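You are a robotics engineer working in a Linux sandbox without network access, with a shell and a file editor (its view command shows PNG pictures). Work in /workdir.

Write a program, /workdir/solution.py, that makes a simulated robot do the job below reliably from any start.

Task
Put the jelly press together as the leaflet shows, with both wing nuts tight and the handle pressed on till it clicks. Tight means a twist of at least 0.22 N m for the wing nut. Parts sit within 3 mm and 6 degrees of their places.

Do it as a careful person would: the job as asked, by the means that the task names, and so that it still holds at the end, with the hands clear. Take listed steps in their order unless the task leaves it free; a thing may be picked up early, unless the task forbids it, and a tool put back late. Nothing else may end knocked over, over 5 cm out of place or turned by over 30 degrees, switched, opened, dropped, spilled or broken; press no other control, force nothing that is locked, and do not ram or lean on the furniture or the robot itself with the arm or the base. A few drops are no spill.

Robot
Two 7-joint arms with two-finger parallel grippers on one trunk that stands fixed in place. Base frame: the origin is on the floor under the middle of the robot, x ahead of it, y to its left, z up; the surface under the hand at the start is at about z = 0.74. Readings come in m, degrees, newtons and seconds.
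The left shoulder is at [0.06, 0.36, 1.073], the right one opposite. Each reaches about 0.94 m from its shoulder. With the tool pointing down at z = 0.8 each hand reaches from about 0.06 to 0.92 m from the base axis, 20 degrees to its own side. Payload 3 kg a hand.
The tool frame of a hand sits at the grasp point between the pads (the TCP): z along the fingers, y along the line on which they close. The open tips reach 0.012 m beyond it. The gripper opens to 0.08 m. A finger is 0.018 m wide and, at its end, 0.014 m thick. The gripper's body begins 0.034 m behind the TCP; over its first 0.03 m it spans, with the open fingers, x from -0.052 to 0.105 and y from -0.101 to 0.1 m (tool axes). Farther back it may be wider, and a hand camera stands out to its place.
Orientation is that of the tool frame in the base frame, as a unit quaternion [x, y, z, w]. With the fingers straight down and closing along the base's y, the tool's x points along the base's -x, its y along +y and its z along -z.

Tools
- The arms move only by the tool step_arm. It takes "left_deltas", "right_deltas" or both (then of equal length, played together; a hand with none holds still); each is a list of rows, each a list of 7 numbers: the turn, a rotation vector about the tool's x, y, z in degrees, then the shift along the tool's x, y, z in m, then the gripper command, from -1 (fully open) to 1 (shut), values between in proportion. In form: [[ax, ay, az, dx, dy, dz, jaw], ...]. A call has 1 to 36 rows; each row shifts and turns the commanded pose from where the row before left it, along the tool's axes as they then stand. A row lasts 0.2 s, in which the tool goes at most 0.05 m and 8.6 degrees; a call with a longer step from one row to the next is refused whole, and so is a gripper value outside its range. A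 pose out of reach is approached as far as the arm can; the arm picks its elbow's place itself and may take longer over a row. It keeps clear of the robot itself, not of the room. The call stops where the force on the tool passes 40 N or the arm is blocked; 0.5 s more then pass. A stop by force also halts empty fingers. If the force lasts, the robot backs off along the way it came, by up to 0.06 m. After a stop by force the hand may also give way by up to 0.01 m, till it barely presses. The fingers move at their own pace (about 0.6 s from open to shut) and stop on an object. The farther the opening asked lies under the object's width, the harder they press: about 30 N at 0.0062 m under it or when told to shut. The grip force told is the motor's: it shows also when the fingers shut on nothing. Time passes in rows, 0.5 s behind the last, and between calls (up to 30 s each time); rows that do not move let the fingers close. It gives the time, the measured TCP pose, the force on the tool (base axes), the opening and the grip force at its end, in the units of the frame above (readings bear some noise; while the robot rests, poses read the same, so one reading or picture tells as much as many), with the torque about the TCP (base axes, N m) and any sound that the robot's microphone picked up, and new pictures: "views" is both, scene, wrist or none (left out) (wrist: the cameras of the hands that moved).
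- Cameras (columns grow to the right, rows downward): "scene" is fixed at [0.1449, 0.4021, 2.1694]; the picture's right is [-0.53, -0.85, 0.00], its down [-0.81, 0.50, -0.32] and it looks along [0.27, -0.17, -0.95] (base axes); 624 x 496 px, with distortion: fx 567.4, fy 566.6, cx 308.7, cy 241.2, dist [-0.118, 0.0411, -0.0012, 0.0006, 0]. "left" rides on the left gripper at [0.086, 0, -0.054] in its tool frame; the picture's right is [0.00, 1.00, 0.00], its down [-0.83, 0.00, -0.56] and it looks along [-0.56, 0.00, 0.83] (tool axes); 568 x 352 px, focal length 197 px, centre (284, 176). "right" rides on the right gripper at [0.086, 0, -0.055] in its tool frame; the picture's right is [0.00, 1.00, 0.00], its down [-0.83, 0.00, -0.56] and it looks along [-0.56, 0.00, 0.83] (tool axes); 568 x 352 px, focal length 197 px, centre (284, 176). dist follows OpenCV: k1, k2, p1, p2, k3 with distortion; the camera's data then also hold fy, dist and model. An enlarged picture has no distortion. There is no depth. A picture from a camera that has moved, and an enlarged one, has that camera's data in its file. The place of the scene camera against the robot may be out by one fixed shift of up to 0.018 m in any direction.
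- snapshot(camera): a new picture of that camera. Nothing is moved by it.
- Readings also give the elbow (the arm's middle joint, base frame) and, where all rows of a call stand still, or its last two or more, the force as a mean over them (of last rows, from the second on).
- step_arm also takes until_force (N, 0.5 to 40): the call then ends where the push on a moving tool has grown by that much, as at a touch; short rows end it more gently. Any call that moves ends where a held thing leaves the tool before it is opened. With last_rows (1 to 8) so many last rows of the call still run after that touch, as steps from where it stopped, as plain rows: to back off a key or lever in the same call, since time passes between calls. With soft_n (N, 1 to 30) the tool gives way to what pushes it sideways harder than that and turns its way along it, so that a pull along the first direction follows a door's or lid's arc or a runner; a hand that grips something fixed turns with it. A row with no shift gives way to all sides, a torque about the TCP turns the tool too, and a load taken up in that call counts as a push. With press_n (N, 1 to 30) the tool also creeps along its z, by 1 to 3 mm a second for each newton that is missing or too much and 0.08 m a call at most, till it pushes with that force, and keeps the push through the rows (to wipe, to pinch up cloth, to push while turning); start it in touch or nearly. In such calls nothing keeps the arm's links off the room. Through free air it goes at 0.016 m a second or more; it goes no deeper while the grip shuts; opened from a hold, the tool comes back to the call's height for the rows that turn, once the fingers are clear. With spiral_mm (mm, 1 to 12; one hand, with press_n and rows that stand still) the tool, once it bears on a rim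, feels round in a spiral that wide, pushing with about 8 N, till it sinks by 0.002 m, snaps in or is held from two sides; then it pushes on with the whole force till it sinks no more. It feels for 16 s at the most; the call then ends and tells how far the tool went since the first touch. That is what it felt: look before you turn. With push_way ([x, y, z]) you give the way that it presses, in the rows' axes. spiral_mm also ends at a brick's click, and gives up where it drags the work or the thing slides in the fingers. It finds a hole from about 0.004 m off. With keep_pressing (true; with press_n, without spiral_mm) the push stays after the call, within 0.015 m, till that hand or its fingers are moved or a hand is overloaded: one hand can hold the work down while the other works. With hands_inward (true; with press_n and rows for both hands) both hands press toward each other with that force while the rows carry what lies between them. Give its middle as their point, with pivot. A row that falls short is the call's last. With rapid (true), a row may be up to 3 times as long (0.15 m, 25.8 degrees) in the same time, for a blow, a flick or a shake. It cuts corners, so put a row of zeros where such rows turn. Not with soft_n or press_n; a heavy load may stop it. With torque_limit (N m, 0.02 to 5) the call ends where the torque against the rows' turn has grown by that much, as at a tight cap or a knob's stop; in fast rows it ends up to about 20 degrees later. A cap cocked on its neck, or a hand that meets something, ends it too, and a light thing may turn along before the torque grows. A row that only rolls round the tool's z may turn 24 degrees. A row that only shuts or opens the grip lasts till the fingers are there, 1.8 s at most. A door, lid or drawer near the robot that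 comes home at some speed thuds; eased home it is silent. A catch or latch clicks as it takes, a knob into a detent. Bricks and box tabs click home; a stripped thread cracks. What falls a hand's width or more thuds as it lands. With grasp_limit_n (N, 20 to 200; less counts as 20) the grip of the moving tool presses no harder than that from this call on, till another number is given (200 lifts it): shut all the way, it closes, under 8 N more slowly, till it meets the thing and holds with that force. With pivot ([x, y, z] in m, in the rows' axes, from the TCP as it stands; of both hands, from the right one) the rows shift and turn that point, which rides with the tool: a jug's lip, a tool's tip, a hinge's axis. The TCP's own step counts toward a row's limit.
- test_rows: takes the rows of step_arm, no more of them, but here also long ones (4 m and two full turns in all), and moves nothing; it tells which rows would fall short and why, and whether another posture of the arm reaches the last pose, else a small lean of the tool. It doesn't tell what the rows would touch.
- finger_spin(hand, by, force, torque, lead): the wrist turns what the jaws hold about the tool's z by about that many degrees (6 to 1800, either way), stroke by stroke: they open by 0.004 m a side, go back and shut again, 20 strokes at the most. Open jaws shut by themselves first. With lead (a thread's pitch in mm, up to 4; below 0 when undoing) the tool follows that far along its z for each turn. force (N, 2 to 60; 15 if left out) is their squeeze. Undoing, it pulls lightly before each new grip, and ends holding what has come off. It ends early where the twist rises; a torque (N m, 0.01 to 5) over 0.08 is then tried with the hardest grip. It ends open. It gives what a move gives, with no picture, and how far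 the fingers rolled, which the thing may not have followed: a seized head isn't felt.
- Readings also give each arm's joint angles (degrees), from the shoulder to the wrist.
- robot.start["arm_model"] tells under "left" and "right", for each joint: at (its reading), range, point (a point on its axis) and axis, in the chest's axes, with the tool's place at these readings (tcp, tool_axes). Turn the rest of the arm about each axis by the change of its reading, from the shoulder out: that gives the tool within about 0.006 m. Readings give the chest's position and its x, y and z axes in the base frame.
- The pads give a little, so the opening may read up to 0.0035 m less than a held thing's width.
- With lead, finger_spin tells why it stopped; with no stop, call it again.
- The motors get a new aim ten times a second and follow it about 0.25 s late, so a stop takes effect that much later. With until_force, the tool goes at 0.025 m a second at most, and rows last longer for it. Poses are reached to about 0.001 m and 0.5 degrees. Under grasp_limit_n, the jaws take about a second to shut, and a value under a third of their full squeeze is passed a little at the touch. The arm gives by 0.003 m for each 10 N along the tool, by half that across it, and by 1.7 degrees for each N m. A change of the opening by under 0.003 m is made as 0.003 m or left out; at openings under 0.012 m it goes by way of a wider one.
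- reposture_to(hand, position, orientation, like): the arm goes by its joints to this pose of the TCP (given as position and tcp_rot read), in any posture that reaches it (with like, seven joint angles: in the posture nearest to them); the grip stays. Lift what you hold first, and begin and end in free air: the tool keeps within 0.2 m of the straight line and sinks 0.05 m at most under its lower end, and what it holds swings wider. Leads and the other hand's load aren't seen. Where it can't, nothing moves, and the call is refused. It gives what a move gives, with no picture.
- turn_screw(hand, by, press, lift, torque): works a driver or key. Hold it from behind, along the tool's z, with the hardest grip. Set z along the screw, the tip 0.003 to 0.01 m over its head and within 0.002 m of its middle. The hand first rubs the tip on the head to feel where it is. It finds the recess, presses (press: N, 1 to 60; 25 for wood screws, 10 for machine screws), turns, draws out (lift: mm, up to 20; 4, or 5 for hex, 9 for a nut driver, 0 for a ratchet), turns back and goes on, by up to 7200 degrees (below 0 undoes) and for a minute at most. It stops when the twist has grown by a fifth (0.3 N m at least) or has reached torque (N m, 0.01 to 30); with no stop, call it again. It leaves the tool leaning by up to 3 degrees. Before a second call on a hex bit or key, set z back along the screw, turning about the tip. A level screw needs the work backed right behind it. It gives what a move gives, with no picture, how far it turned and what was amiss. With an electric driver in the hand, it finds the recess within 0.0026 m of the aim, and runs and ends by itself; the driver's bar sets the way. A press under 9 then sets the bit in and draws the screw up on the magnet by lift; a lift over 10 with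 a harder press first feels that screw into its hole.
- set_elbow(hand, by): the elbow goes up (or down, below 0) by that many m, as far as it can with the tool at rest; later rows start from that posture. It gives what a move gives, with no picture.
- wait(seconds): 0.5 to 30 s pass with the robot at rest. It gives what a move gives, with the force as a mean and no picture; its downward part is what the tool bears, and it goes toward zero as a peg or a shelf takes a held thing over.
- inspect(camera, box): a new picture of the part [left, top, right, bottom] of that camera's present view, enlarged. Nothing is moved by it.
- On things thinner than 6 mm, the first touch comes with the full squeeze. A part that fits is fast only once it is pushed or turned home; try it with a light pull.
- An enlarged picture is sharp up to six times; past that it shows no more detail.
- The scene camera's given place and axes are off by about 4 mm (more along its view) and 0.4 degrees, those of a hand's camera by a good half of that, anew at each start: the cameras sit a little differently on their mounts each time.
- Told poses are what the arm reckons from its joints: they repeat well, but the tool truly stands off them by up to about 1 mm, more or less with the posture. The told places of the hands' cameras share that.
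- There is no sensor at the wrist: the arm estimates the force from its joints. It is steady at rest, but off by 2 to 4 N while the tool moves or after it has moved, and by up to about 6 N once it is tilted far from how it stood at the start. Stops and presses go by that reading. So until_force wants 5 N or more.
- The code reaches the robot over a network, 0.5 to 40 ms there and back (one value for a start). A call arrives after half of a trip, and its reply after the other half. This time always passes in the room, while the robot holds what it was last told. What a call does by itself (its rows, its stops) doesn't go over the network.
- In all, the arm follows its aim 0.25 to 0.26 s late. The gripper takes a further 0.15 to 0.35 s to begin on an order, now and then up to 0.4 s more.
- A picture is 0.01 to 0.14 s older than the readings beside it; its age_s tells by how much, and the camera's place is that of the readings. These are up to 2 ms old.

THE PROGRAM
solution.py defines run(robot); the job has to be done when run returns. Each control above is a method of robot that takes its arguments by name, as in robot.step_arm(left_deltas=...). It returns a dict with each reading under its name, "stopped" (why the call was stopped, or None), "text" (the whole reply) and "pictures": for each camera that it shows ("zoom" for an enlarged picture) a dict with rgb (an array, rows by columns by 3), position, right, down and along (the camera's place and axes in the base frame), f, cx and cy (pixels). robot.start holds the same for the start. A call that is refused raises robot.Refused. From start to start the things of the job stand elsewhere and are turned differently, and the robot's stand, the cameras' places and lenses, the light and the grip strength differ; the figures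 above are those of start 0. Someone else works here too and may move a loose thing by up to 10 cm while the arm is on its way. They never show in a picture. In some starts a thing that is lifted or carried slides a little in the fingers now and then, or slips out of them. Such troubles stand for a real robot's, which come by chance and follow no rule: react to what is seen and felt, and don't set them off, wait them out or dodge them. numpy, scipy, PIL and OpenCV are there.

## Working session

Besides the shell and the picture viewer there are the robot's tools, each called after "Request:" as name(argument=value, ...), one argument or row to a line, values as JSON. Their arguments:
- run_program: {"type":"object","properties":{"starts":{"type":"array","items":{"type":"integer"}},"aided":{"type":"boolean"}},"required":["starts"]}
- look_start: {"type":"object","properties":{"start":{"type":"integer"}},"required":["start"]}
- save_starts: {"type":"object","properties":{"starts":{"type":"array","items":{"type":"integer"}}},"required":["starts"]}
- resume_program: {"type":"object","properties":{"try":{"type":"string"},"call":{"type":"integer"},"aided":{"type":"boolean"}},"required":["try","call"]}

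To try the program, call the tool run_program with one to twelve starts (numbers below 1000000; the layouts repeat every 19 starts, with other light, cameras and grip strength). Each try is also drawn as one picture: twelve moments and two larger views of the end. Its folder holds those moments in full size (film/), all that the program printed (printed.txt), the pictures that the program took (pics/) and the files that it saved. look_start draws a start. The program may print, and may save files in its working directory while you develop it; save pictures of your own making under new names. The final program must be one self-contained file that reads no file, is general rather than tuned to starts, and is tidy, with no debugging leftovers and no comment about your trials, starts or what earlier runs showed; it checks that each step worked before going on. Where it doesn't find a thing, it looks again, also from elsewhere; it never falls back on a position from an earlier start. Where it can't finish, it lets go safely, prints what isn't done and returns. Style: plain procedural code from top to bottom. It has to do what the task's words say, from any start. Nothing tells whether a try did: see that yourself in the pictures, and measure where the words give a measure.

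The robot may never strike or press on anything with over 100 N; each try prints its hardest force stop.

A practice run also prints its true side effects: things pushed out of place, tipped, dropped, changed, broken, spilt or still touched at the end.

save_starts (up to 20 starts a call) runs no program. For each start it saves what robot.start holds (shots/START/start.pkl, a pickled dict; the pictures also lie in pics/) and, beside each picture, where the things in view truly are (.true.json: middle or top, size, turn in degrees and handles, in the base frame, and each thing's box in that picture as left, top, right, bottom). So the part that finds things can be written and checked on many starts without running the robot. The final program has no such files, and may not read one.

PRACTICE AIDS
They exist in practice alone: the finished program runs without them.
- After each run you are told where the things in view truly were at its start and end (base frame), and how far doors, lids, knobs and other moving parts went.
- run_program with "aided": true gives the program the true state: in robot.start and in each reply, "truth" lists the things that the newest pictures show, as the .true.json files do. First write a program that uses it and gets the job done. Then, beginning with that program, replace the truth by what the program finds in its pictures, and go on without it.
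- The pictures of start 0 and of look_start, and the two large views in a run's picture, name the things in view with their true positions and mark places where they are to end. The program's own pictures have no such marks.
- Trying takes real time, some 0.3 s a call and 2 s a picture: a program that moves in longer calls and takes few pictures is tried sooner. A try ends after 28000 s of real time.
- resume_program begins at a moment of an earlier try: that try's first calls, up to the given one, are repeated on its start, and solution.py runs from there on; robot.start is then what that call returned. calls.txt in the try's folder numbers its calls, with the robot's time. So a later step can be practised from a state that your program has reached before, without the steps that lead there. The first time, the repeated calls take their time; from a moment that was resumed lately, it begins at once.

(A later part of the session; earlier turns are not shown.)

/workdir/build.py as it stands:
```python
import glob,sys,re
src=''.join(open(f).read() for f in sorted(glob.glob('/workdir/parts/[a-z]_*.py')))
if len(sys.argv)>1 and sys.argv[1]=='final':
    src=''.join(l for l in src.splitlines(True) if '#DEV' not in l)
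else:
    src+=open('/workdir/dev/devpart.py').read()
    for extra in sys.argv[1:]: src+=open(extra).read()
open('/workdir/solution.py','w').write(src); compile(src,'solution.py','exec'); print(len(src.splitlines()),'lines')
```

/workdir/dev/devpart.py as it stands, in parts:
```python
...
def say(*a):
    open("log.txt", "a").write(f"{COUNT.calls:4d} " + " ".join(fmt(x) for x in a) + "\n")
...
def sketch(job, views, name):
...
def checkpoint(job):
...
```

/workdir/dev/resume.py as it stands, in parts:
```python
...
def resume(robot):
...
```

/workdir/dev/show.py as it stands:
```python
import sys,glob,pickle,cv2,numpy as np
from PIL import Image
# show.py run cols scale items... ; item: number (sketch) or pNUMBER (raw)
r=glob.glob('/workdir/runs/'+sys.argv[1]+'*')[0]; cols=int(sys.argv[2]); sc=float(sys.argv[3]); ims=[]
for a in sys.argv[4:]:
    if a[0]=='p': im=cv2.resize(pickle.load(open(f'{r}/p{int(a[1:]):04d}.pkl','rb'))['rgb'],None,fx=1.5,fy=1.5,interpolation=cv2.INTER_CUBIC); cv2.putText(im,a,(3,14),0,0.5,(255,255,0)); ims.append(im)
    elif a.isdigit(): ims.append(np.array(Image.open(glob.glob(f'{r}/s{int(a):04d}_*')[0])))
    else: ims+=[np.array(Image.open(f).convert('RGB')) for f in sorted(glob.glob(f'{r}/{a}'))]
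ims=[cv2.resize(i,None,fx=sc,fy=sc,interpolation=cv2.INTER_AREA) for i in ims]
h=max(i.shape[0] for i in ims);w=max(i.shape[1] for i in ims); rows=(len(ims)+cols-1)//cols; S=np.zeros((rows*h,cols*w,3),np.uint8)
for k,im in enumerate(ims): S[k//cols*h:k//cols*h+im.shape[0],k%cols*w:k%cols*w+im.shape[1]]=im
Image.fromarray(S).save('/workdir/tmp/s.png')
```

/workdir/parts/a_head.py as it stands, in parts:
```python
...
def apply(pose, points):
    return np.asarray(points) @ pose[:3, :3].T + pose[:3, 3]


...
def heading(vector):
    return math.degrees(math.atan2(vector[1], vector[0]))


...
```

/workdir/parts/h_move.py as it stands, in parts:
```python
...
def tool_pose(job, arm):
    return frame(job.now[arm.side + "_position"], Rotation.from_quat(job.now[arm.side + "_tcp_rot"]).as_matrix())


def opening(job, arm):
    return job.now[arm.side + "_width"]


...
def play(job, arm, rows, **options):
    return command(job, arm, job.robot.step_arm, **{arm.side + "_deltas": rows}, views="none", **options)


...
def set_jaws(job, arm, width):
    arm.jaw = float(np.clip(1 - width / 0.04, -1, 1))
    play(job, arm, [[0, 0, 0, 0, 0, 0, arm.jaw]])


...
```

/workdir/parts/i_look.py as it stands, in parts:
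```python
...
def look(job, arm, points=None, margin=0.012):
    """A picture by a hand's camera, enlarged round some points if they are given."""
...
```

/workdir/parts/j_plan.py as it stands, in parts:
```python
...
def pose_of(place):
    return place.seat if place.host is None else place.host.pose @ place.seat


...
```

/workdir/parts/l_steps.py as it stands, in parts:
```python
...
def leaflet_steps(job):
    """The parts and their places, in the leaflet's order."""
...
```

Request:
resume_program(
  try="020_start16",
  call=435,
  aided=true,
)

```text
start 16: the program ran to its end; ended at 1002 s after 28 calls; force stops 0; side effects: none; picture: runs/023_start16/film.png
truly, at the start (base frame, m): press base middle [0.508, 0.035, 0.852], turned -69.0 degrees; juice cup middle [0.513, 0.35, 0.763], turned 99.0 degrees; juice pan middle [0.659, 0.289, 0.752], turned -90.0 degrees; oak stave middle [0.398, -0.185, 0.794], turned -5.0 degrees; oak stave middle [0.393, -0.247, 0.794], turned -5.0 degrees; oak stave middle [0.387, -0.309, 0.794], turned -5.0 degrees; oak stave middle [0.382, -0.371, 0.794], turned -5.0 degrees; oak stave middle [0.458, -0.191, 0.794], turned -5.0 degrees; oak stave middle [0.453, -0.253, 0.794], turned -5.0 degrees; oak stave middle [0.447, -0.314, 0.794], turned -5.0 degrees; oak stave middle [0.441, -0.376, 0.794], turned -5.0 degrees; basket hoop middle [0.596, -0.253, 0.748], turned -87.0 degrees; press ram middle [0.407, 0.265, 0.788], turned 175.0 degrees; cross beam middle [0.631, -0.464, 0.793], turned -27.0 degrees; wing nut middle [0.82, 0.452, 0.749], turned -99.0 degrees; wing nut middle [0.708, -0.097, 0.749], turned -19.0 degrees
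truly, at the end (base frame, m): press base middle [0.508, 0.035, 0.852], turned -70.0 degrees; juice cup middle [0.432, 0.008, 0.774], turned -30.0 degrees; juice pan middle [0.53, 0.043, 0.816], turned -69.0 degrees; oak stave middle [0.5, 0.067, 0.856], turned -24.0 degrees; oak stave middle [0.585, 0.028, 0.856], turned -24.0 degrees; oak stave middle [0.498, 0.031, 0.856], turned 21.0 degrees; oak stave middle [0.523, 0.005, 0.856], turned 65.0 degrees; oak stave middle [0.562, 0.091, 0.856], turned 65.0 degrees; oak stave middle [0.526, 0.092, 0.856], turned -69.0 degrees; oak stave middle [0.559, 0.004, 0.856], turned 111.0 degrees; basket hoop middle [0.543, 0.048, 0.892], turned -24.0 degrees; press ram middle [0.542, 0.048, 0.868], turned 164.0 degrees; cross beam middle [0.543, 0.047, 0.962], turned -70.0 degrees; wing nut middle [0.509, 0.137, 0.965], turned -51.0 degrees; wing nut middle [0.708, -0.097, 0.749], turned -19.0 degrees; press handle middle [0.775, -0.292, 0.754], turned 58.0 degrees
1080 {'force': 20, 'torque': 0.3, 'lead': 1.25} None ['clock: 671.5', 'fingers rolled: 1080.0', 'strokes: 7']
    (47.0, [0.956, 0.978], {})
360 {'force': 20, 'torque': 0.3, 'lead': 1.25} None ['clock: 702.1', 'fingers rolled: 360.0', 'strokes: 3']
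    (47.0, [0.954, 0.976], {})
180 {'force': 30, 'torque': 0.15, 'lead': 1.25} the grip shut on nothing ['clock: 719.4', 'fingers rolled: 0.0', 'strokes: 0', 'stopped: the grip shut on nothing']
    (53.0, [0.954, 0.976], {})
180 {'force': 30, 'torque': 0.15, 'lead': 1.25} None ['clock: 751.5', 'fingers rolled: 180.0', 'strokes: 5']
    (-52.0, [0.954, 0.976], {})
180 {'force': 30, 'torque': 0.25, 'lead': 1.25} None ['clock: 779.4', 'fingers rolled: 180.0', 'strokes: 3']
    (-52.0, [0.954, 0.976], {})
180 {'force': 30, 'torque': 0.25, 'lead': 1.25} None ['clock: 807.1', 'fingers rolled: 180.0', 'strokes: 3']
    (-54.0, [0.954, 0.976], {})
180 {'force': 30, 'torque': 0.35, 'lead': 1.25} None ['clock: 834.7', 'fingers rolled: 180.0', 'strokes: 3']
    (-52.0, [0.954, 0.976], {})
180 {'force': 30, 'torque': 0.45, 'lead': 1.25} None ['clock: 862.3', 'fingers rolled: 180.0', 'strokes: 3']
    (-52.0, [0.954, 0.976], {})
180 {'force': 30, 'torque': 0.6, 'lead': 1.25} None ['clock: 890.2', 'fingers rolled: 180.0', 'strokes: 3']
    (-52.0, [0.954, 0.976], {})
180 {'force': 30, 'torque': 0.6, 'lead': 1.25} None ['clock: 918.1', 'fingers rolled: 180.0', 'strokes: 3']
    (-53.0, [0.954, 0.976], {})
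180 {'force': 30, 'torque': 0.8, 'lead': 1.25} None ['clock: 945.8', 'fingers rolled: 180.0', 'strokes: 3']
    (-52.0, [0.954, 0.976], {})
180 {'force': 30, 'torque': 1.0, 'lead': 1.25} None ['clock: 973.7', 'fingers rolled: 180.0', 'strokes: 3']
    (-54.0, [0.954, 0.976], {})
180 {'force': 30, 'torque': 1.3, 'lead': 1.25} None ['clock: 1001.6', 'fingers rolled: 180.0', 'strokes: 3']
    (-51.0, [0.954, 0.976], {})
```

```bash
cd /workdir && cat runs/023_start16/log.txt | cut -c1-150; python dev/show.py 023 4 0.5 's04[0-5]*'
```

```text
 436 open t 602.60 q7 -80.00 pos (0.2 -0.2 15.1) h -42.92 F (1.7 0.0 -0.5) T (-11.0 -6.0 -12.0) w 50.00
 437 up t 603.30 q7 -80.20 pos (0.1 -0.1 24.3) h -42.92 F (0.4 0.2 0.5) T (-19.0 -9.0 14.0) w 50.00
 438 spin 1080 t 671.50 q7 92.50 pos (0.6 -0.2 19.9) h 136.57 F (-1.0 -1.2 1.3) T (-17.0 -44.0 8.0) w 63.30
 440 spin 360 t 702.10 q7 93.20 pos (0.0 0.4 19.2) h 136.21 F (1.7 -2.0 -0.6) T (2.0 -1.0 20.0) w 63.30
 442 spin 180 t 719.40 q7 -20.50 pos (0.3 0.7 16.3) h -103.81 F (3.5 -0.6 0.5) T (0.0 8.0 6.0) w 16.10
 444 spin 180 t 751.50 q7 80.10 pos (0.3 0.2 15.9) h 150.21 F (-0.2 -1.1 -0.3) T (1.0 -23.0 29.0) w 45.80
 446 spin 180 t 779.40 q7 80.30 pos (0.2 0.2 15.5) h 150.09 F (1.0 -1.9 0.1) T (2.0 -8.0 0.0) w 45.80
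 448 spin 180 t 807.10 q7 80.10 pos (0.4 0.0 15.2) h 150.46 F (1.5 -0.4 -1.5) T (-9.0 3.0 -13.0) w 46.20
 450 spin 180 t 834.70 q7 79.40 pos (0.2 0.3 14.7) h 151.04 F (0.5 -0.4 -1.7) T (2.0 -26.0 12.0) w 45.80
 452 spin 180 t 862.30 q7 79.50 pos (-0.1 0.5 14.5) h 151.04 F (-0.3 -0.9 0.5) T (-1.0 -18.0 18.0) w 46.20
 454 spin 180 t 890.20 q7 79.70 pos (0.3 0.2 14.3) h 150.68 F (-0.8 1.7 -1.0) T (-27.0 -27.0 2.0) w 46.20
 456 spin 180 t 918.10 q7 79.80 pos (0.7 0.2 13.5) h 150.34 F (-0.5 -1.2 -2.0) T (11.0 -10.0 6.0) w 46.20
 458 spin 180 t 945.80 q7 79.90 pos (0.6 0.3 13.2) h 150.34 F (-2.2 1.5 -0.3) T (-17.0 -33.0 30.0) w 46.20
 460 spin 180 t 973.70 q7 79.70 pos (1.2 0.1 13.0) h 150.68 F (0.6 -2.8 -1.2) T (26.0 22.0 13.0) w 46.20
 462 spin 180 t 1001.60 q7 79.70 pos (1.0 0.3 12.3) h 150.57 F (-0.1 0.3 -1.4) T (-1.0 -15.0 10.0) w 46.20
```

View /workdir/tmp/s.png

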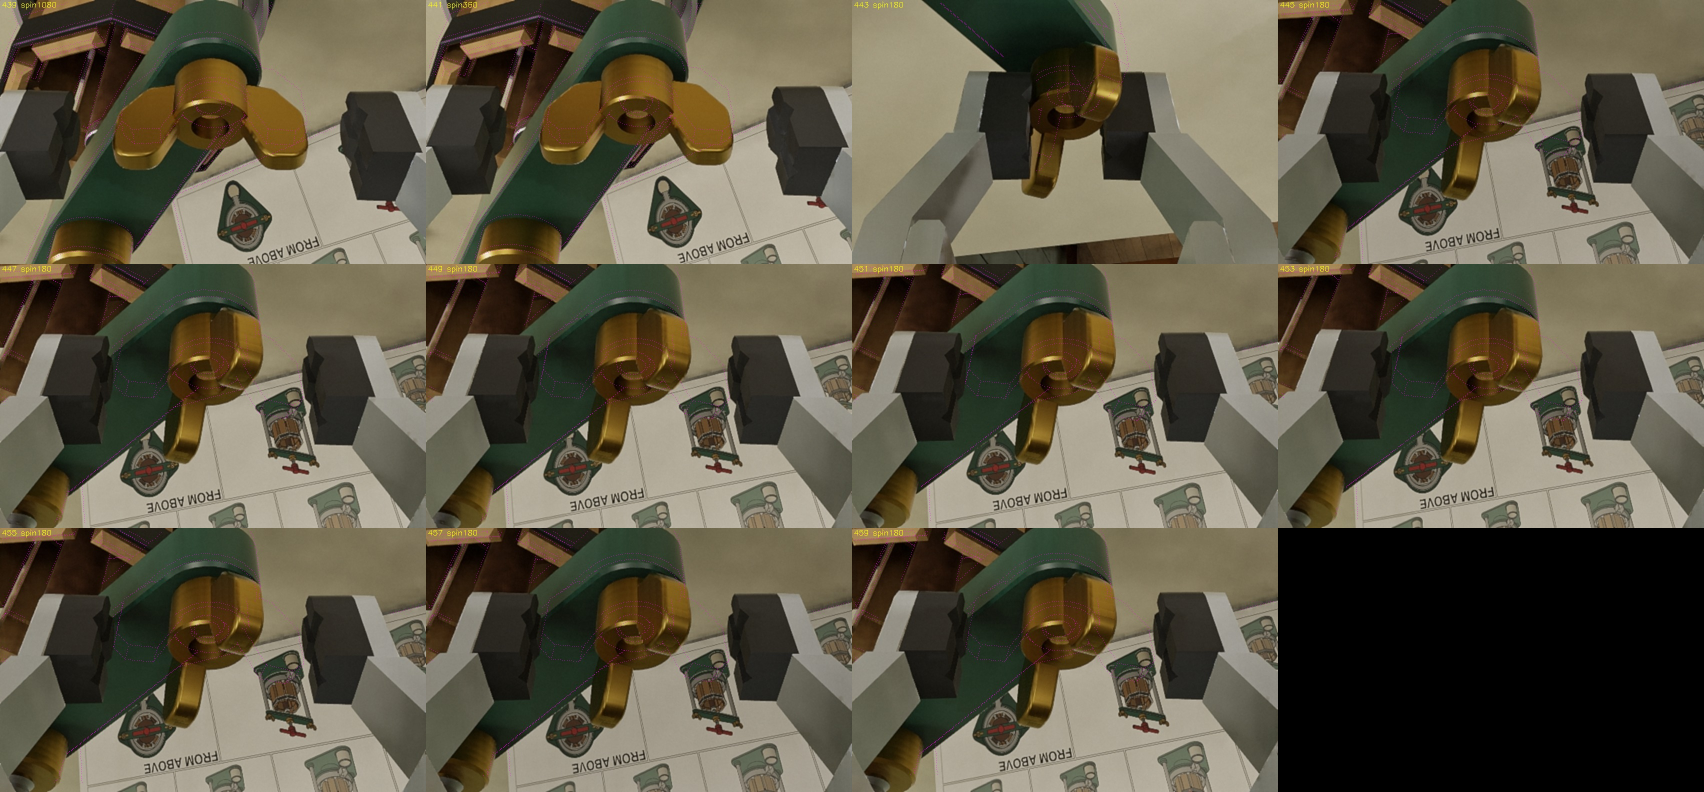

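```bash
cd /workdir && cat > dev/x_nut6.py <<'E'
def run(robot):
    job=resume(robot); name,place=leaflet_steps(job)[13]; arm=next(a for a in job.arms if a.load); thing=arm.load
    def st(l):
        T=job.now.get('truth',[]); n=[(t['yaw'],t['foot_top_z'][0]) for t in T if 'nut' in t['name'] and t['centre'][2]>0.9]; b=[t['yaw'] for t in T if 'beam' in t['name']]
        say(l,'q7',job.now[arm.side+'_joint angles'][6],'pos',(tool_pose(job,arm)[:3,3]-[0.508,0.1367,0.954])*1000,'h',round(heading(tool_pose(job,arm)[:,0]),1),'F',job.now[arm.side+'_contact_force'],'Tz',job.now[arm.side+'_torque'][2],'w',opening(job,arm)*1000,str(n),str(b),str([l for l in job.now['text'].split('\n') if not l.startswith(('left','right','chest','clock','stopped'))]))
    def pic(l):
        v=look(job,arm,apply(pose_of(place),thing.shape.points)+[[0,0,0.005]],0.012); sketch(job,[v],l)
    def roll(angle,step=24,lead=0,**o):
        n=math.ceil(abs(angle)/step); return play(job,arm,[[0,0,angle/n,0,0,lead*angle/n/360,arm.jaw]]*n,**o)
    def move(x,y,z,n=1): play(job,arm,[[0,0,0,x/n,y/n,z/n,arm.jaw]]*n)
    arm.load=None
    set_jaws(job,arm,0.05); move(0,0,-0.05,2)
    for k in range(4): move(0,0,-0.01); st('up'); move(0,0,0.01); st('   down')
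    for k in range(3): move(0,0,-0.01); move(0,0,0.01,5); st('   slow down')
    for k in range(2): move(0.0005,0,-0.01); move(0,0,0.01,2); st('   x+0.5')
    move(-0.001,0,0.041,3); st('back'); roll(-45); roll(45)
    for k in range(9):
        set_jaws(job,arm,0); t0=job.now['clock']
        stop=roll(180,12,lead=0.00125,torque_limit=0.45); st(f'fwd {job.now["clock"]-t0:.1f}')
        if stop and tool_pose(job,arm)[2,3]<0.974: break
        set_jaws(job,arm,0.051); roll(-180)
    pic('first stop'); checkpoint(job)
    roll(-60,12); st('undo')
    for k in range(26):
        roll(5,2.5); st('step')
        if k%8==7: pic('step')
E
python build.py dev/resume.py dev/x_nut6.py
```

```text
1415 lines
```

Request:
resume_program(
  try="020_start16",
  call=435,
  aided=true,
)

```text
start 16: the program ran to its end; ended at 736 s after 90 calls; force stops 0; side effects: none; picture: runs/024_start16/film.png
truly, at the start (base frame, m): press base middle [0.508, 0.035, 0.852], turned -69.0 degrees; juice cup middle [0.513, 0.35, 0.763], turned 99.0 degrees; juice pan middle [0.659, 0.289, 0.752], turned -90.0 degrees; oak stave middle [0.398, -0.185, 0.794], turned -5.0 degrees; oak stave middle [0.393, -0.247, 0.794], turned -5.0 degrees; oak stave middle [0.387, -0.309, 0.794], turned -5.0 degrees; oak stave middle [0.382, -0.371, 0.794], turned -5.0 degrees; oak stave middle [0.458, -0.191, 0.794], turned -5.0 degrees; oak stave middle [0.453, -0.253, 0.794], turned -5.0 degrees; oak stave middle [0.447, -0.314, 0.794], turned -5.0 degrees; oak stave middle [0.441, -0.376, 0.794], turned -5.0 degrees; basket hoop middle [0.596, -0.253, 0.748], turned -87.0 degrees; press ram middle [0.407, 0.265, 0.788], turned 175.0 degrees; cross beam middle [0.631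, -0.464, 0.793], turned -27.0 degrees; wing nut middle [0.82, 0.452, 0.749], turned -99.0 degrees; wing nut middle [0.708, -0.097, 0.749], turned -19.0 degrees
truly, at the end (base frame, m): press base middle [0.508, 0.035, 0.852], turned -69.0 degrees; juice cup middle [0.432, 0.007, 0.774], turned -29.0 degrees; juice pan middle [0.53, 0.043, 0.816], turned -69.0 degrees; oak stave middle [0.499, 0.066, 0.856], turned -24.0 degrees; oak stave middle [0.586, 0.064, 0.856], turned 21.0 degrees; oak stave middle [0.498, 0.03, 0.856], turned 21.0 degrees; oak stave middle [0.562, 0.09, 0.856], turned 65.0 degrees; basket hoop middle [0.542, 0.047, 0.892], turned -24.0 degrees; press ram middle [0.542, 0.047, 0.868], turned 164.0 degrees; cross beam middle [0.542, 0.048, 0.961], turned -69.0 degrees; wing nut middle [0.509, 0.137, 0.965], turned -86.0 degrees; wing nut middle [0.708, -0.097, 0.749], turned -19.0 degrees; press handle middle [0.775, -0.292, 0.754], turned 58.0 degrees; leaflet middle [0.907, 0.004, 0.873], turned -96.0 degrees
```

```bash
cd /workdir && cut -c1-160 runs/024_start16/log.txt
```

```text
 438 up q7 -81.20 pos (-0.1 0.9 74.5) h -42.90 F (-0.7 -0.4 0.3) Tz 0.03 w 50.00 [(47.0, 0.959)] [-69.0] []
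 439    down q7 -81.00 pos (-0.3 1.1 65.6) h -42.90 F (1.3 -1.0 0.8) Tz 0.12 w 50.00 [(47.0, 0.959)] [-69.0] []
 440 up q7 -81.20 pos (-0.1 1.1 75.0) h -42.90 F (1.4 -0.8 -0.8) Tz 0.10 w 50.00 [(47.0, 0.959)] [-69.0] []
 441    down q7 -81.00 pos (-0.6 1.0 64.9) h -42.90 F (1.2 -0.2 -1.5) Tz -0.16 w 50.00 [(47.0, 0.959)] [-69.0] []
 442 up q7 -81.30 pos (0.0 0.6 75.8) h -42.90 F (0.9 -0.4 -2.2) Tz -0.03 w 50.00 [(47.0, 0.959)] [-69.0] []
 443    down q7 -81.00 pos (-0.2 0.4 65.2) h -42.90 F (0.6 -0.5 0.1) Tz 0.03 w 50.00 [(47.0, 0.959)] [-69.0] []
 444 up q7 -81.30 pos (-0.2 0.5 75.0) h -42.90 F (-0.2 0.4 -2.3) Tz 0.25 w 50.00 [(47.0, 0.959)] [-69.0] []
 445    down q7 -81.00 pos (-0.3 0.5 64.8) h -42.90 F (0.1 2.3 -0.5) Tz 0.07 w 50.00 [(47.0, 0.959)] [-69.0] []
 447    slow down q7 -81.00 pos (-0.3 0.6 64.5) h -42.90 F (-0.4 0.0 0.3) Tz 0.00 w 50.00 [(47.0, 0.959)] [-69.0] []
 449    slow down q7 -81.00 pos (-0.3 0.9 65.4) h -42.90 F (1.5 -2.3 -1.7) Tz 0.09 w 50.00 [(47.0, 0.959)] [-69.0] []
 451    slow down q7 -81.00 pos (-0.4 0.8 64.6) h -42.90 F (0.9 -0.7 -0.2) Tz 0.13 w 50.00 [(47.0, 0.959)] [-69.0] []
 453    x+0.5 q7 -81.00 pos (0.5 0.2 65.3) h -42.90 F (0.8 -0.6 0.0) Tz 0.17 w 50.00 [(47.0, 0.959)] [-69.0] []
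 455    x+0.5 q7 -81.00 pos (0.1 0.3 65.1) h -42.90 F (-0.1 -1.5 0.2) Tz 0.12 w 50.00 [(47.0, 0.959)] [-69.0] []
 456 back q7 -80.10 pos (0.5 0.1 24.3) h -42.90 F (-0.2 -3.3 -1.7) Tz -0.05 w 50.00 [(47.0, 0.959)] [-69.0] []
 460 fwd 3.5 q7 91.50 pos (-0.2 0.4 23.6) h 136.90 F (0.7 -0.5 0.1) Tz 0.04 w 40.90 [(-133.0, 0.959)] [-69.0] []
 464 fwd 4.3 q7 90.80 pos (0.0 0.3 22.8) h 137.50 F (-0.9 0.5 -3.3) Tz 0.06 w 40.90 [(48.0, 0.958)] [-69.0] []
 468 fwd 3.9 q7 90.60 pos (-0.3 0.3 22.8) h 137.30 F (-2.4 1.0 0.0) Tz 0.17 w 40.90 [(-132.0, 0.957)] [-69.0] []
 472 fwd 4.3 q7 91.20 pos (-0.1 0.3 22.8) h 137.20 F (0.1 1.2 -2.9) Tz -0.12 w 40.90 [(47.0, 0.957)] [-69.0] []
 476 fwd 3.5 q7 91.20 pos (-0.3 0.7 22.9) h 137.00 F (-1.7 -0.2 -0.4) Tz 0.12 w 40.90 [(-133.0, 0.956)] [-69.0] []
 480 fwd 4.7 q7 91.30 pos (0.3 0.1 23.1) h 137.20 F (0.0 0.6 -1.7) Tz 0.11 w 40.90 [(47.0, 0.956)] [-69.0] []
 484 fwd 5.6 q7 91.60 pos (-0.1 0.5 23.2) h 136.80 F (-1.1 4.0 -0.6) Tz -0.11 w 40.90 [(-133.0, 0.955)] [-69.0] []
 488 fwd 6.2 q7 91.00 pos (0.0 0.4 23.2) h 137.20 F (1.4 -0.3 -4.8) Tz 0.05 w 40.90 [(47.0, 0.954)] [-69.0] []
 492   STOP stopped in row 13 (right hand): the torque grew by the amount asked; the commanded pose is now the measured one
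 492 fwd 3.0 q7 44.50 pos (-0.3 0.3 24.2) h -174.40 F (2.2 2.6 -1.6) Tz -0.16 w 40.90 [(-86.0, 0.954)] [-69.0] []
 496 undo q7 -182.80 pos (-0.9 0.2 23.4) h 66.70 F (1.8 -0.7 -0.2) Tz 0.10 w 51.10 [(-86.0, 0.954)] [-69.0] []
 497 step q7 -177.90 pos (-0.1 -0.4 23.5) h 61.30 F (0.6 -1.1 -1.8) Tz 0.23 w 51.10 [(-86.0, 0.954)] [-69.0] []
 498 step q7 -173.30 pos (-0.7 -0.1 23.7) h 56.50 F (1.9 -0.4 -2.5) Tz 0.11 w 51.10 [(-86.0, 0.954)] [-69.0] []
 499 step q7 -168.50 pos (-0.4 -0.4 23.4) h 51.30 F (-0.1 -0.4 -0.1) Tz 0.08 w 51.10 [(-86.0, 0.954)] [-69.0] []
 500 step q7 -164.10 pos (-0.5 -0.3 23.4) h 46.50 F (0.3 -0.2 -0.5) Tz 0.07 w 51.10 [(-86.0, 0.954)] [-69.0] []
 501 step q7 -158.90 pos (-0.5 -0.1 22.9) h 41.10 F (0.8 0.5 -3.2) Tz 0.18 w 51.10 [(-86.0, 0.954)] [-69.0] []
 502 step q7 -154.20 pos (-0.2 -0.3 23.1) h 36.00 F (1.2 0.2 0.8) Tz 0.21 w 51.10 [(-86.0, 0.954)] [-69.0] []
 503 step q7 -149.90 pos (-0.2 -0.4 23.0) h 31.30 F (0.5 0.6 0.5) Tz -0.01 w 51.10 [(-86.0, 0.954)] [-69.0] []
 504 step q7 -145.10 pos (-0.2 -0.1 23.2) h 26.20 F (-0.6 -0.9 -2.3) Tz 0.13 w 51.10 [(-86.0, 0.954)] [-69.0] []
 506 step q7 -140.20 pos (-0.3 0.1 23.1) h 21.10 F (-0.7 -0.2 -1.6) Tz 0.11 w 51.10 [(-86.0, 0.954)] [-69.0] []
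 507 step q7 -135.50 pos (-0.7 0.2 23.7) h 16.00 F (-1.0 -1.3 -1.4) Tz 0.06 w 51.10 [(-86.0, 0.954)] [-69.0] []
 508 step q7 -130.90 pos (-0.2 -0.4 23.2) h 11.00 F (0.8 -1.0 -1.9) Tz 0.11 w 51.10 [(-86.0, 0.954)] [-69.0] []
 509 step q7 -126.70 pos (-0.5 -0.1 23.0) h 6.50 F (-0.2 0.3 -1.2) Tz -0.03 w 51.10 [(-86.0, 0.954)] [-69.0] []
 510 step q7 -121.80 pos (-0.7 0.0 23.5) h 1.40 F (-0.7 0.4 0.2) Tz 0.02 w 51.10 [(-86.0, 0.954)] [-69.0] []
 511 step q7 -117.10 pos (-0.4 -0.4 23.2) h -3.70 F (-0.8 -0.9 -0.1) Tz 0.13 w 51.10 [(-86.0, 0.954)] [-69.0] []
 512 step q7 -112.30 pos (-0.3 -0.3 23.2) h -8.70 F (1.6 -1.9 0.5) Tz 0.08 w 51.10 [(-86.0, 0.954)] [-69.0] []
 513 step q7 -107.50 pos (-1.1 0.2 23.6) h -13.70 F (0.4 -1.8 -0.6) Tz 0.23 w 51.10 [(-86.0, 0.954)] [-69.0] []
 515 step q7 -102.80 pos (-0.9 -0.2 23.4) h -18.90 F (0.8 -0.9 -2.4) Tz 0.15 w 51.10 [(-86.0, 0.954)] [-69.0] []
 516 step q7 -98.10 pos (-0.4 -0.5 23.1) h -23.80 F (0.8 -0.3 -1.1) Tz 0.02 w 51.10 [(-86.0, 0.954)] [-69.0] []
 517 step q7 -93.40 pos (-0.6 0.1 23.0) h -28.60 F (0.3 -0.7 -1.3) Tz 0.24 w 51.10 [(-86.0, 0.954)] [-69.0] []
 518 step q7 -88.70 pos (0.0 -0.3 23.2) h -33.80 F (0.7 -1.6 0.2) Tz 0.04 w 51.10 [(-86.0, 0.954)] [-69.0] []
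 519 step q7 -83.90 pos (-0.3 -0.2 22.9) h -38.90 F (1.1 -0.2 -0.2) Tz 0.22 w 51.10 [(-86.0, 0.954)] [-69.0] []
 520 step q7 -79.50 pos (-0.7 -0.2 23.7) h -43.60 F (0.9 -1.7 0.2) Tz 0.10 w 51.10 [(-86.0, 0.954)] [-69.0] []
 521 step q7 -74.50 pos (-0.3 -0.6 23.4) h -48.70 F (0.6 -1.3 -1.2) Tz 0.08 w 51.10 [(-86.0, 0.954)] [-69.0] []
 522 step q7 -69.70 pos (-0.8 -0.1 23.3) h -53.70 F (1.1 -1.3 -0.7) Tz 0.02 w 51.10 [(-86.0, 0.954)] [-69.0] []
 524 step q7 -65.00 pos (-0.6 -0.3 23.3) h -58.70 F (0.4 -1.5 -3.4) Tz 0.18 w 51.10 [(-86.0, 0.954)] [-69.0] []
 525 step q7 -60.10 pos (-0.4 -0.5 23.4) h -64.00 F (-1.3 0.2 -1.8) Tz -0.01 w 51.10 [(-86.0, 0.954)] [-69.0] []
```

```bash
cd /workdir && python - <<'E'
s=open('dev/x_nut6.py').read()
s=s[:s.index("    set_jaws(job,arm,0.05); move")]+'''    set_jaws(job,arm,0.05); move(0,0,-0.0085)
    for k in range(9):
        set_jaws(job,arm,0); t0=job.now['clock']
        if k==8: break
        stop=roll(180,18,torque_limit=0.5); st(f'fwd {job.now["clock"]-t0:.1f}')
        set_jaws(job,arm,0.051); play(job,arm,[[0,0,-22.5,0,0,0,arm.jaw]]*8+[[0,0,0,0,0,0.000625,arm.jaw]])
    roll(100,12); st('100')
    for k in range(24):
        roll(3,1.5); st('step')
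        if k%8==7: pic('step')
    set_jaws(job,arm,0.051); st('open'); pic('open')
'''
open('dev/x_nut6.py','w').write(s)
E
python build.py dev/resume.py dev/x_nut6.py
```

```text
1411 lines
```

Request:
resume_program(
  try="020_start16",
  call=435,
  aided=true,
)

```text
start 16: the program ran to its end; ended at 704 s after 65 calls; force stops 0; side effects: none; picture: runs/025_start16/film.png
truly, at the start (base frame, m): press base middle [0.508, 0.035, 0.852], turned -69.0 degrees; juice cup middle [0.513, 0.35, 0.763], turned 99.0 degrees; juice pan middle [0.659, 0.289, 0.752], turned -90.0 degrees; oak stave middle [0.398, -0.185, 0.794], turned -5.0 degrees; oak stave middle [0.393, -0.247, 0.794], turned -5.0 degrees; oak stave middle [0.387, -0.309, 0.794], turned -5.0 degrees; oak stave middle [0.382, -0.371, 0.794], turned -5.0 degrees; oak stave middle [0.458, -0.191, 0.794], turned -5.0 degrees; oak stave middle [0.453, -0.253, 0.794], turned -5.0 degrees; oak stave middle [0.447, -0.314, 0.794], turned -5.0 degrees; oak stave middle [0.441, -0.376, 0.794], turned -5.0 degrees; basket hoop middle [0.596, -0.253, 0.748], turned -87.0 degrees; press ram middle [0.407, 0.265, 0.788], turned 175.0 degrees; cross beam middle [0.631, -0.464, 0.793], turned -27.0 degrees; wing nut middle [0.82, 0.452, 0.749], turned -99.0 degrees; wing nut middle [0.708, -0.097, 0.749], turned -19.0 degrees
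truly, at the end (base frame, m): press base middle [0.508, 0.035, 0.852], turned -69.0 degrees; juice cup middle [0.432, 0.007, 0.774], turned -29.0 degrees; juice pan middle [0.529, 0.043, 0.816], turned -69.0 degrees; oak stave middle [0.499, 0.067, 0.856], turned -24.0 degrees; oak stave middle [0.498, 0.031, 0.856], turned 21.0 degrees; oak stave middle [0.523, 0.005, 0.856], turned 66.0 degrees; oak stave middle [0.525, 0.092, 0.856], turned -69.0 degrees; oak stave middle [0.559, 0.004, 0.856], turned 111.0 degrees; basket hoop middle [0.542, 0.048, 0.892], turned -24.0 degrees; press ram middle [0.542, 0.048, 0.868], turned 165.0 degrees; cross beam middle [0.542, 0.048, 0.962], turned -69.0 degrees; wing nut middle [0.508, 0.137, 0.965], turned -56.0 degrees; wing nut middle [0.708, -0.097, 0.749], turned -19.0 degrees; press handle middle [0.775, -0.292, 0.754], turned 58.0 degrees; leaflet middle [0.907, 0.004, 0.873], turned -96.0 degrees
```

```bash
cd /workdir && cut -c1-160 runs/025_start16/log.txt
```

```text
 439 fwd 3.3 q7 91.10 pos (0.0 0.3 23.0) h 137.10 F (0.5 0.0 -1.3) Tz 0.01 w 41.30 [(-133.0, 0.959)] [-69.0] []
 443 fwd 3.3 q7 91.20 pos (0.3 0.2 22.1) h 137.40 F (1.8 1.0 -2.4) Tz 0.12 w 41.30 [(47.0, 0.958)] [-69.0] []
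 447 fwd 3.4 q7 91.20 pos (-0.1 0.4 21.5) h 137.20 F (2.2 -1.9 -3.9) Tz -0.04 w 41.30 [(-133.0, 0.957)] [-69.0] []
 451 fwd 2.7 q7 91.00 pos (-0.3 0.4 20.8) h 137.10 F (-0.6 2.6 -0.4) Tz 0.10 w 41.30 [(47.0, 0.957)] [-69.0] []
 455 fwd 3.3 q7 91.40 pos (-0.1 0.3 20.3) h 137.20 F (-0.8 1.1 -2.9) Tz 0.12 w 41.30 [(-133.0, 0.956)] [-69.0] []
 459 fwd 3.4 q7 90.90 pos (0.2 0.0 19.9) h 137.20 F (1.9 -0.5 -2.2) Tz -0.03 w 41.30 [(47.0, 0.956)] [-69.0] []
 463 fwd 3.3 q7 90.90 pos (0.3 0.1 19.2) h 137.30 F (2.0 0.0 -2.3) Tz 0.11 w 41.30 [(-133.0, 0.955)] [-69.0] []
 467 fwd 3.3 q7 90.60 pos (-0.1 0.1 18.4) h 137.40 F (1.9 -1.0 -3.9) Tz 0.14 w 41.30 [(47.0, 0.954)] [-69.0] []
 471 100 q7 14.90 pos (0.1 0.0 18.3) h -143.00 F (3.0 0.6 -1.2) Tz 0.07 w 41.30 [(-53.0, 0.954)] [-69.0] []
 472 step q7 17.50 pos (0.1 0.0 18.3) h -145.70 F (1.2 -0.7 -1.8) Tz 0.08 w 41.30 [(-56.0, 0.954)] [-69.0] []
 473 step q7 20.50 pos (0.1 0.0 18.3) h -148.80 F (1.0 -1.6 -0.1) Tz 0.21 w 41.30 [(-59.0, 0.954)] [-69.0] []
 474 step q7 23.40 pos (0.1 0.0 18.2) h -151.80 F (1.7 -1.6 0.9) Tz 0.22 w 41.30 [(-62.0, 0.954)] [-69.0] []
 475 step q7 26.10 pos (0.1 0.0 18.2) h -154.50 F (0.3 -1.6 0.5) Tz 0.04 w 41.30 [(-64.0, 0.954)] [-69.0] []
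 476 step q7 28.70 pos (0.1 0.0 18.2) h -157.40 F (-0.7 -2.2 -0.8) Tz 0.15 w 41.30 [(-67.0, 0.954)] [-69.0] []
 477 step q7 31.60 pos (0.1 0.0 18.2) h -160.30 F (-0.9 -0.8 -0.7) Tz 0.34 w 41.30 [(-70.0, 0.954)] [-69.0] []
 478 step q7 34.40 pos (0.1 0.0 18.2) h -163.30 F (-0.6 -0.2 0.0) Tz 0.29 w 41.30 [(-73.0, 0.954)] [-69.0] []
 479 step q7 37.00 pos (0.2 0.0 18.2) h -166.00 F (0.2 3.4 -0.9) Tz 0.22 w 41.30 [(-76.0, 0.954)] [-69.0] []
 481 step q7 40.00 pos (0.1 0.0 18.2) h -169.20 F (-0.3 -1.3 0.7) Tz 0.61 w 41.30 [(-79.0, 0.954)] [-69.0] []
 482 step q7 43.00 pos (0.1 0.0 18.3) h -172.20 F (0.2 -0.6 0.5) Tz 0.33 w 41.30 [(-81.0, 0.954)] [-69.0] []
 483 step q7 45.70 pos (0.1 0.0 18.3) h -175.00 F (-0.2 -1.9 -1.0) Tz 0.56 w 41.30 [(-83.0, 0.954)] [-69.0] []
 484 step q7 48.20 pos (0.1 0.0 18.4) h -177.70 F (-0.9 -0.8 -0.6) Tz 0.44 w 41.30 [(-84.0, 0.954)] [-69.0] []
 485 step q7 51.10 pos (0.2 0.0 18.4) h 179.30 F (-1.9 -1.9 0.9) Tz 0.60 w 41.30 [(-86.0, 0.954)] [-69.0] []
 486 step q7 54.60 pos (0.4 0.0 18.6) h 175.80 F (0.7 -1.4 0.1) Tz 0.43 w 41.30 [(-86.0, 0.954)] [-69.0] []
 487 step q7 57.10 pos (0.4 -0.1 18.7) h 173.00 F (-0.4 -2.9 -2.1) Tz 0.43 w 41.30 [(-86.0, 0.954)] [-69.0] []
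 488 step q7 60.00 pos (0.6 0.1 18.8) h 169.80 F (0.7 -1.6 -2.1) Tz 0.48 w 40.90 [(-86.0, 0.954)] [-69.0] []
 490 step q7 63.60 pos (0.3 0.1 18.9) h 166.40 F (2.2 0.1 -0.3) Tz 0.10 w 40.60 [(-86.0, 0.954)] [-69.0] []
 491 step q7 66.10 pos (0.4 0.1 18.9) h 163.60 F (1.0 -2.6 2.3) Tz 0.03 w 40.30 [(-86.0, 0.954)] [-69.0] []
 492 step q7 68.90 pos (0.4 0.1 19.0) h 160.50 F (1.8 -1.8 -0.1) Tz 0.01 w 39.90 [(-86.0, 0.954)] [-69.0] []
 493 step q7 72.10 pos (0.6 0.0 19.1) h 157.00 F (0.9 -0.8 -1.0) Tz -0.10 w 38.80 [(-86.0, 0.954)] [-69.0] []
 494   STOP stopped in row 2 (right hand): the held thing left the tool; the commanded pose is now the measured one
 494 step q7 75.40 pos (2.1 -0.9 18.9) h 153.70 F (4.2 7.8 -1.0) Tz 0.05 w 15.70 [(-47.0, 0.954)] [-69.0] []
 495 step q7 78.00 pos (2.0 -1.1 18.9) h 150.80 F (5.0 5.0 0.2) Tz 0.17 w 15.70 [(-50.0, 0.954)] [-69.0] []
 496 step q7 81.00 pos (1.9 -1.2 18.9) h 147.80 F (4.9 6.4 -0.4) Tz 0.16 w 15.70 [(-53.0, 0.954)] [-69.0] []
 497 step q7 83.80 pos (1.8 -1.3 18.9) h 145.00 F (3.4 2.8 -0.2) Tz 0.14 w 15.70 [(-56.0, 0.954)] [-69.0] []
 499 open q7 83.80 pos (1.8 -1.3 18.9) h 145.00 F (1.1 -1.5 -0.2) Tz 0.11 w 50.80 [(-56.0, 0.954)] [-69.0] []
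```

```bash
cd /workdir && python - <<'E'
s=open('dev/x_nut6.py').read()
s=s[:s.index("    set_jaws(job,arm,0.05); move")]+'''    set_jaws(job,arm,0.052); move(0,0,-0.007); roll(-90)
    set_jaws(job,arm,0.026); st('fork'); pic('fork'); roll(26)
    for k in range(9):
        t0=job.now['clock']
        if k==8: break
        stop=roll(200,20,torque_limit=0.6); st(f'fwd {job.now["clock"]-t0:.1f}')
        if k==0: pic('fwd')
        set_jaws(job,arm,0.052); roll(-200); set_jaws(job,arm,0.026)
    roll(100,12); st('100')
    roll(100,4,torque_limit=0.6); st('limit'); pic('limit')
    roll(-20); st('back'); roll(40,3,torque_limit=0.6); st('limit again')
    for k in range(16):
        if roll(4,2): break
        st('step')
        if k%8==7: pic('step')
    set_jaws(job,arm,0.052); st('open'); pic('open')
'''
open('dev/x_nut6.py','w').write(s)
E
python build.py dev/resume.py dev/x_nut6.py
```

```text
1416 lines
```

Request:
resume_program(
  try="020_start16",
  call=435,
  aided=true,
)

```text
start 16: the program ran to its end; ended at 697 s after 64 calls; force stops 0; side effects: none; picture: runs/026_start16/film.png
truly, at the start (base frame, m): press base middle [0.508, 0.035, 0.852], turned -69.0 degrees; juice cup middle [0.513, 0.35, 0.763], turned 99.0 degrees; juice pan middle [0.659, 0.289, 0.752], turned -90.0 degrees; oak stave middle [0.398, -0.185, 0.794], turned -5.0 degrees; oak stave middle [0.393, -0.247, 0.794], turned -5.0 degrees; oak stave middle [0.387, -0.309, 0.794], turned -5.0 degrees; oak stave middle [0.382, -0.371, 0.794], turned -5.0 degrees; oak stave middle [0.458, -0.191, 0.794], turned -5.0 degrees; oak stave middle [0.453, -0.253, 0.794], turned -5.0 degrees; oak stave middle [0.447, -0.314, 0.794], turned -5.0 degrees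; oak stave middle [0.441, -0.376, 0.794], turned -5.0 degrees; basket hoop middle [0.596, -0.253, 0.748], turned -87.0 degrees; press ram middle [0.407, 0.265, 0.788], turned 175.0 degrees; cross beam middle [0.631, -0.464, 0.793], turned -27.0 degrees; wing nut middle [0.82, 0.452, 0.749], turned -99.0 degrees; wing nut middle [0.708, -0.097, 0.749], turned -19.0 degrees
truly, at the end (base frame, m): press base middle [0.508, 0.035, 0.852], turned -70.0 degrees; juice cup middle [0.431, 0.008, 0.774], turned -30.0 degrees; juice pan middle [0.53, 0.043, 0.816], turned -70.0 degrees; oak stave middle [0.5, 0.067, 0.856], turned -25.0 degrees; oak stave middle [0.585, 0.028, 0.856], turned -25.0 degrees; oak stave middle [0.586, 0.064, 0.856], turned 20.0 degrees; oak stave middle [0.498, 0.031, 0.856], turned 20.0 degrees; oak stave middle [0.523, 0.005, 0.856], turned 65.0 degrees; oak stave middle [0.562, 0.09, 0.856], turned 65.0 degrees; oak stave middle [0.526, 0.092, 0.856], turned -70.0 degrees; oak stave middle [0.558, 0.003, 0.856], turned 110.0 degrees; basket hoop middle [0.542, 0.047, 0.892], turned -25.0 degrees; press ram middle [0.542, 0.047, 0.868], turned 164.0 degrees; cross beam middle [0.542, 0.048, 0.961], turned -70.0 degrees; wing nut middle [0.51, 0.137, 0.965], turned -143.0 degrees; wing nut middle [0.708, -0.097, 0.749], turned -19.0 degrees
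```

```bash
cd /workdir && cut -c1-170 runs/026_start16/log.txt; python dev/show.py 026 3 0.5 's0*'
```

```text
 439 fork q7 -164.80 pos (0.0 -0.1 22.4) h 47.40 F (0.9 -0.1 -0.6) Tz 0.28 w 26.20 [(47.0, 0.959)] [-69.0] []
 442 fwd 2.6 q7 49.50 pos (0.1 0.0 21.7) h -179.10 F (0.0 1.7 -1.0) Tz -0.06 w 25.90 [(-135.0, 0.959)] [-69.0] []
 447 fwd 3.0 q7 49.00 pos (0.1 0.0 22.1) h -178.70 F (1.9 -1.1 -1.2) Tz 0.05 w 26.20 [(46.0, 0.958)] [-69.0] []
 451 fwd 3.0 q7 49.50 pos (-0.1 0.2 21.9) h -179.10 F (1.7 -1.6 -1.8) Tz -0.12 w 26.20 [(-134.0, 0.957)] [-69.0] []
 455 fwd 3.1 q7 49.10 pos (0.0 -0.1 22.4) h -179.00 F (1.3 -1.3 -0.5) Tz -0.03 w 26.60 [(39.0, 0.957)] [-69.0] []
 459 fwd 2.5 q7 49.10 pos (-0.2 -0.2 21.9) h -179.00 F (0.3 0.5 -1.6) Tz 0.18 w 26.20 [(-134.0, 0.956)] [-69.0] []
 463 fwd 3.0 q7 49.30 pos (-0.1 0.1 22.7) h -179.00 F (2.0 0.8 -1.3) Tz 0.08 w 23.80 [(37.0, 0.956)] [-69.0] []
 467 fwd 2.6 q7 49.20 pos (-0.1 0.0 22.7) h -179.30 F (0.7 -2.7 0.4) Tz 0.13 w 25.90 [(-135.0, 0.955)] [-69.0] []
 471 fwd 2.5 q7 49.70 pos (-0.1 0.1 22.3) h -179.30 F (-0.5 -0.3 -1.1) Tz 0.19 w 25.90 [(45.0, 0.954)] [-69.0] []
 475 100 q7 -45.60 pos (0.3 0.0 21.8) h -79.10 F (0.0 -1.5 -0.6) Tz 0.10 w 25.90 [(-35.0, 0.954)] [-69.0] []
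 476   STOP stopped in row 14 (right hand): the torque grew by the amount asked; the commanded pose is now the measured one
 476 limit q7 2.50 pos (0.0 -0.2 21.8) h -130.20 F (0.3 0.0 -1.5) Tz 0.40 w 23.10 [(-88.0, 0.954)] [-69.0] []
 478 back q7 -16.30 pos (-0.2 -0.1 21.9) h -110.10 F (0.6 0.9 -0.1) Tz 0.02 w 26.20 [(-88.0, 0.954)] [-69.0] []
 479   STOP stopped in row 12 (right hand): the torque grew by the amount asked; the commanded pose is now the measured one
 479 limit again q7 8.60 pos (0.0 0.0 21.5) h -136.60 F (0.1 -1.1 0.2) Tz 0.56 w 22.70 [(-96.0, 0.954)] [-69.0] []
 480 step q7 12.90 pos (-0.1 -0.1 21.3) h -141.20 F (0.3 -1.0 0.0) Tz 0.21 w 26.20 [(-96.0, 0.954)] [-69.0] []
 481 step q7 16.00 pos (0.0 0.0 21.3) h -144.40 F (2.2 0.8 -0.5) Tz 0.72 w 27.30 [(-96.0, 0.954)] [-69.0] []
 482 step q7 19.10 pos (0.0 0.0 21.3) h -147.70 F (0.6 -1.8 1.2) Tz 1.14 w 27.30 [(-99.0, 0.954)] [-69.0] []
 483 step q7 23.00 pos (0.0 0.0 21.4) h -151.80 F (3.3 0.2 0.6) Tz 1.28 w 27.30 [(-103.0, 0.954)] [-69.0] []
 484 step q7 26.40 pos (0.0 0.0 21.4) h -155.40 F (0.8 -0.1 1.7) Tz 1.15 w 27.60 [(-107.0, 0.954)] [-69.0] []
 485 step q7 30.30 pos (-0.1 0.0 21.4) h -159.20 F (0.9 -4.2 -1.8) Tz 1.38 w 27.60 [(-110.0, 0.954)] [-69.0] []
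 486 step q7 33.90 pos (-0.1 0.0 21.4) h -163.10 F (1.2 0.7 -0.3) Tz 1.56 w 28.00 [(-114.0, 0.954)] [-69.0] []
 487 step q7 37.30 pos (-0.1 0.0 21.4) h -166.70 F (-0.1 -1.8 2.0) Tz 1.50 w 28.30 [(-117.0, 0.954)] [-69.0] []
 489 step q7 41.40 pos (-0.1 0.0 21.5) h -171.10 F (-1.0 -1.5 1.5) Tz 1.24 w 28.70 [(-121.0, 0.954)] [-69.0] []
 490 step q7 44.90 pos (-0.1 0.0 21.5) h -174.60 F (-1.4 -1.9 1.2) Tz 1.79 w 29.00 [(-124.0, 0.954)] [-69.0] []
 491 step q7 48.50 pos (-0.2 -0.1 21.5) h -178.50 F (2.3 -0.6 -0.8) Tz 1.82 w 29.70 [(-127.0, 0.954)] [-69.0] []
 492 step q7 52.40 pos (-0.2 -0.1 21.5) h 177.40 F (0.4 -4.6 0.2) Tz 1.76 w 30.40 [(-130.0, 0.954)] [-69.0] []
 493 step q7 55.70 pos (-0.2 -0.1 21.5) h 174.00 F (0.0 -5.8 -0.7) Tz 2.26 w 31.10 [(-133.0, 0.954)] [-69.0] []
 494 step q7 59.90 pos (-0.3 0.0 21.5) h 169.70 F (1.0 -1.9 -2.8) Tz 2.02 w 31.80 [(-137.0, 0.954)] [-69.0] []
 495 step q7 63.20 pos (-0.2 0.0 21.4) h 166.00 F (5.5 1.5 -4.9) Tz 2.18 w 32.90 [(-139.0, 0.954)] [-70.0] []
 496 step q7 66.50 pos (0.6 0.0 21.3) h 162.80 F (5.0 -1.1 -1.5) Tz 2.42 w 32.90 [(-143.0, 0.954)] [-70.0] []
 498 open q7 70.50 pos (0.1 -0.6 21.4) h 158.40 F (0.7 1.3 -1.4) Tz 0.18 w 52.20 [(-143.0, 0.954)] [-70.0] []
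```

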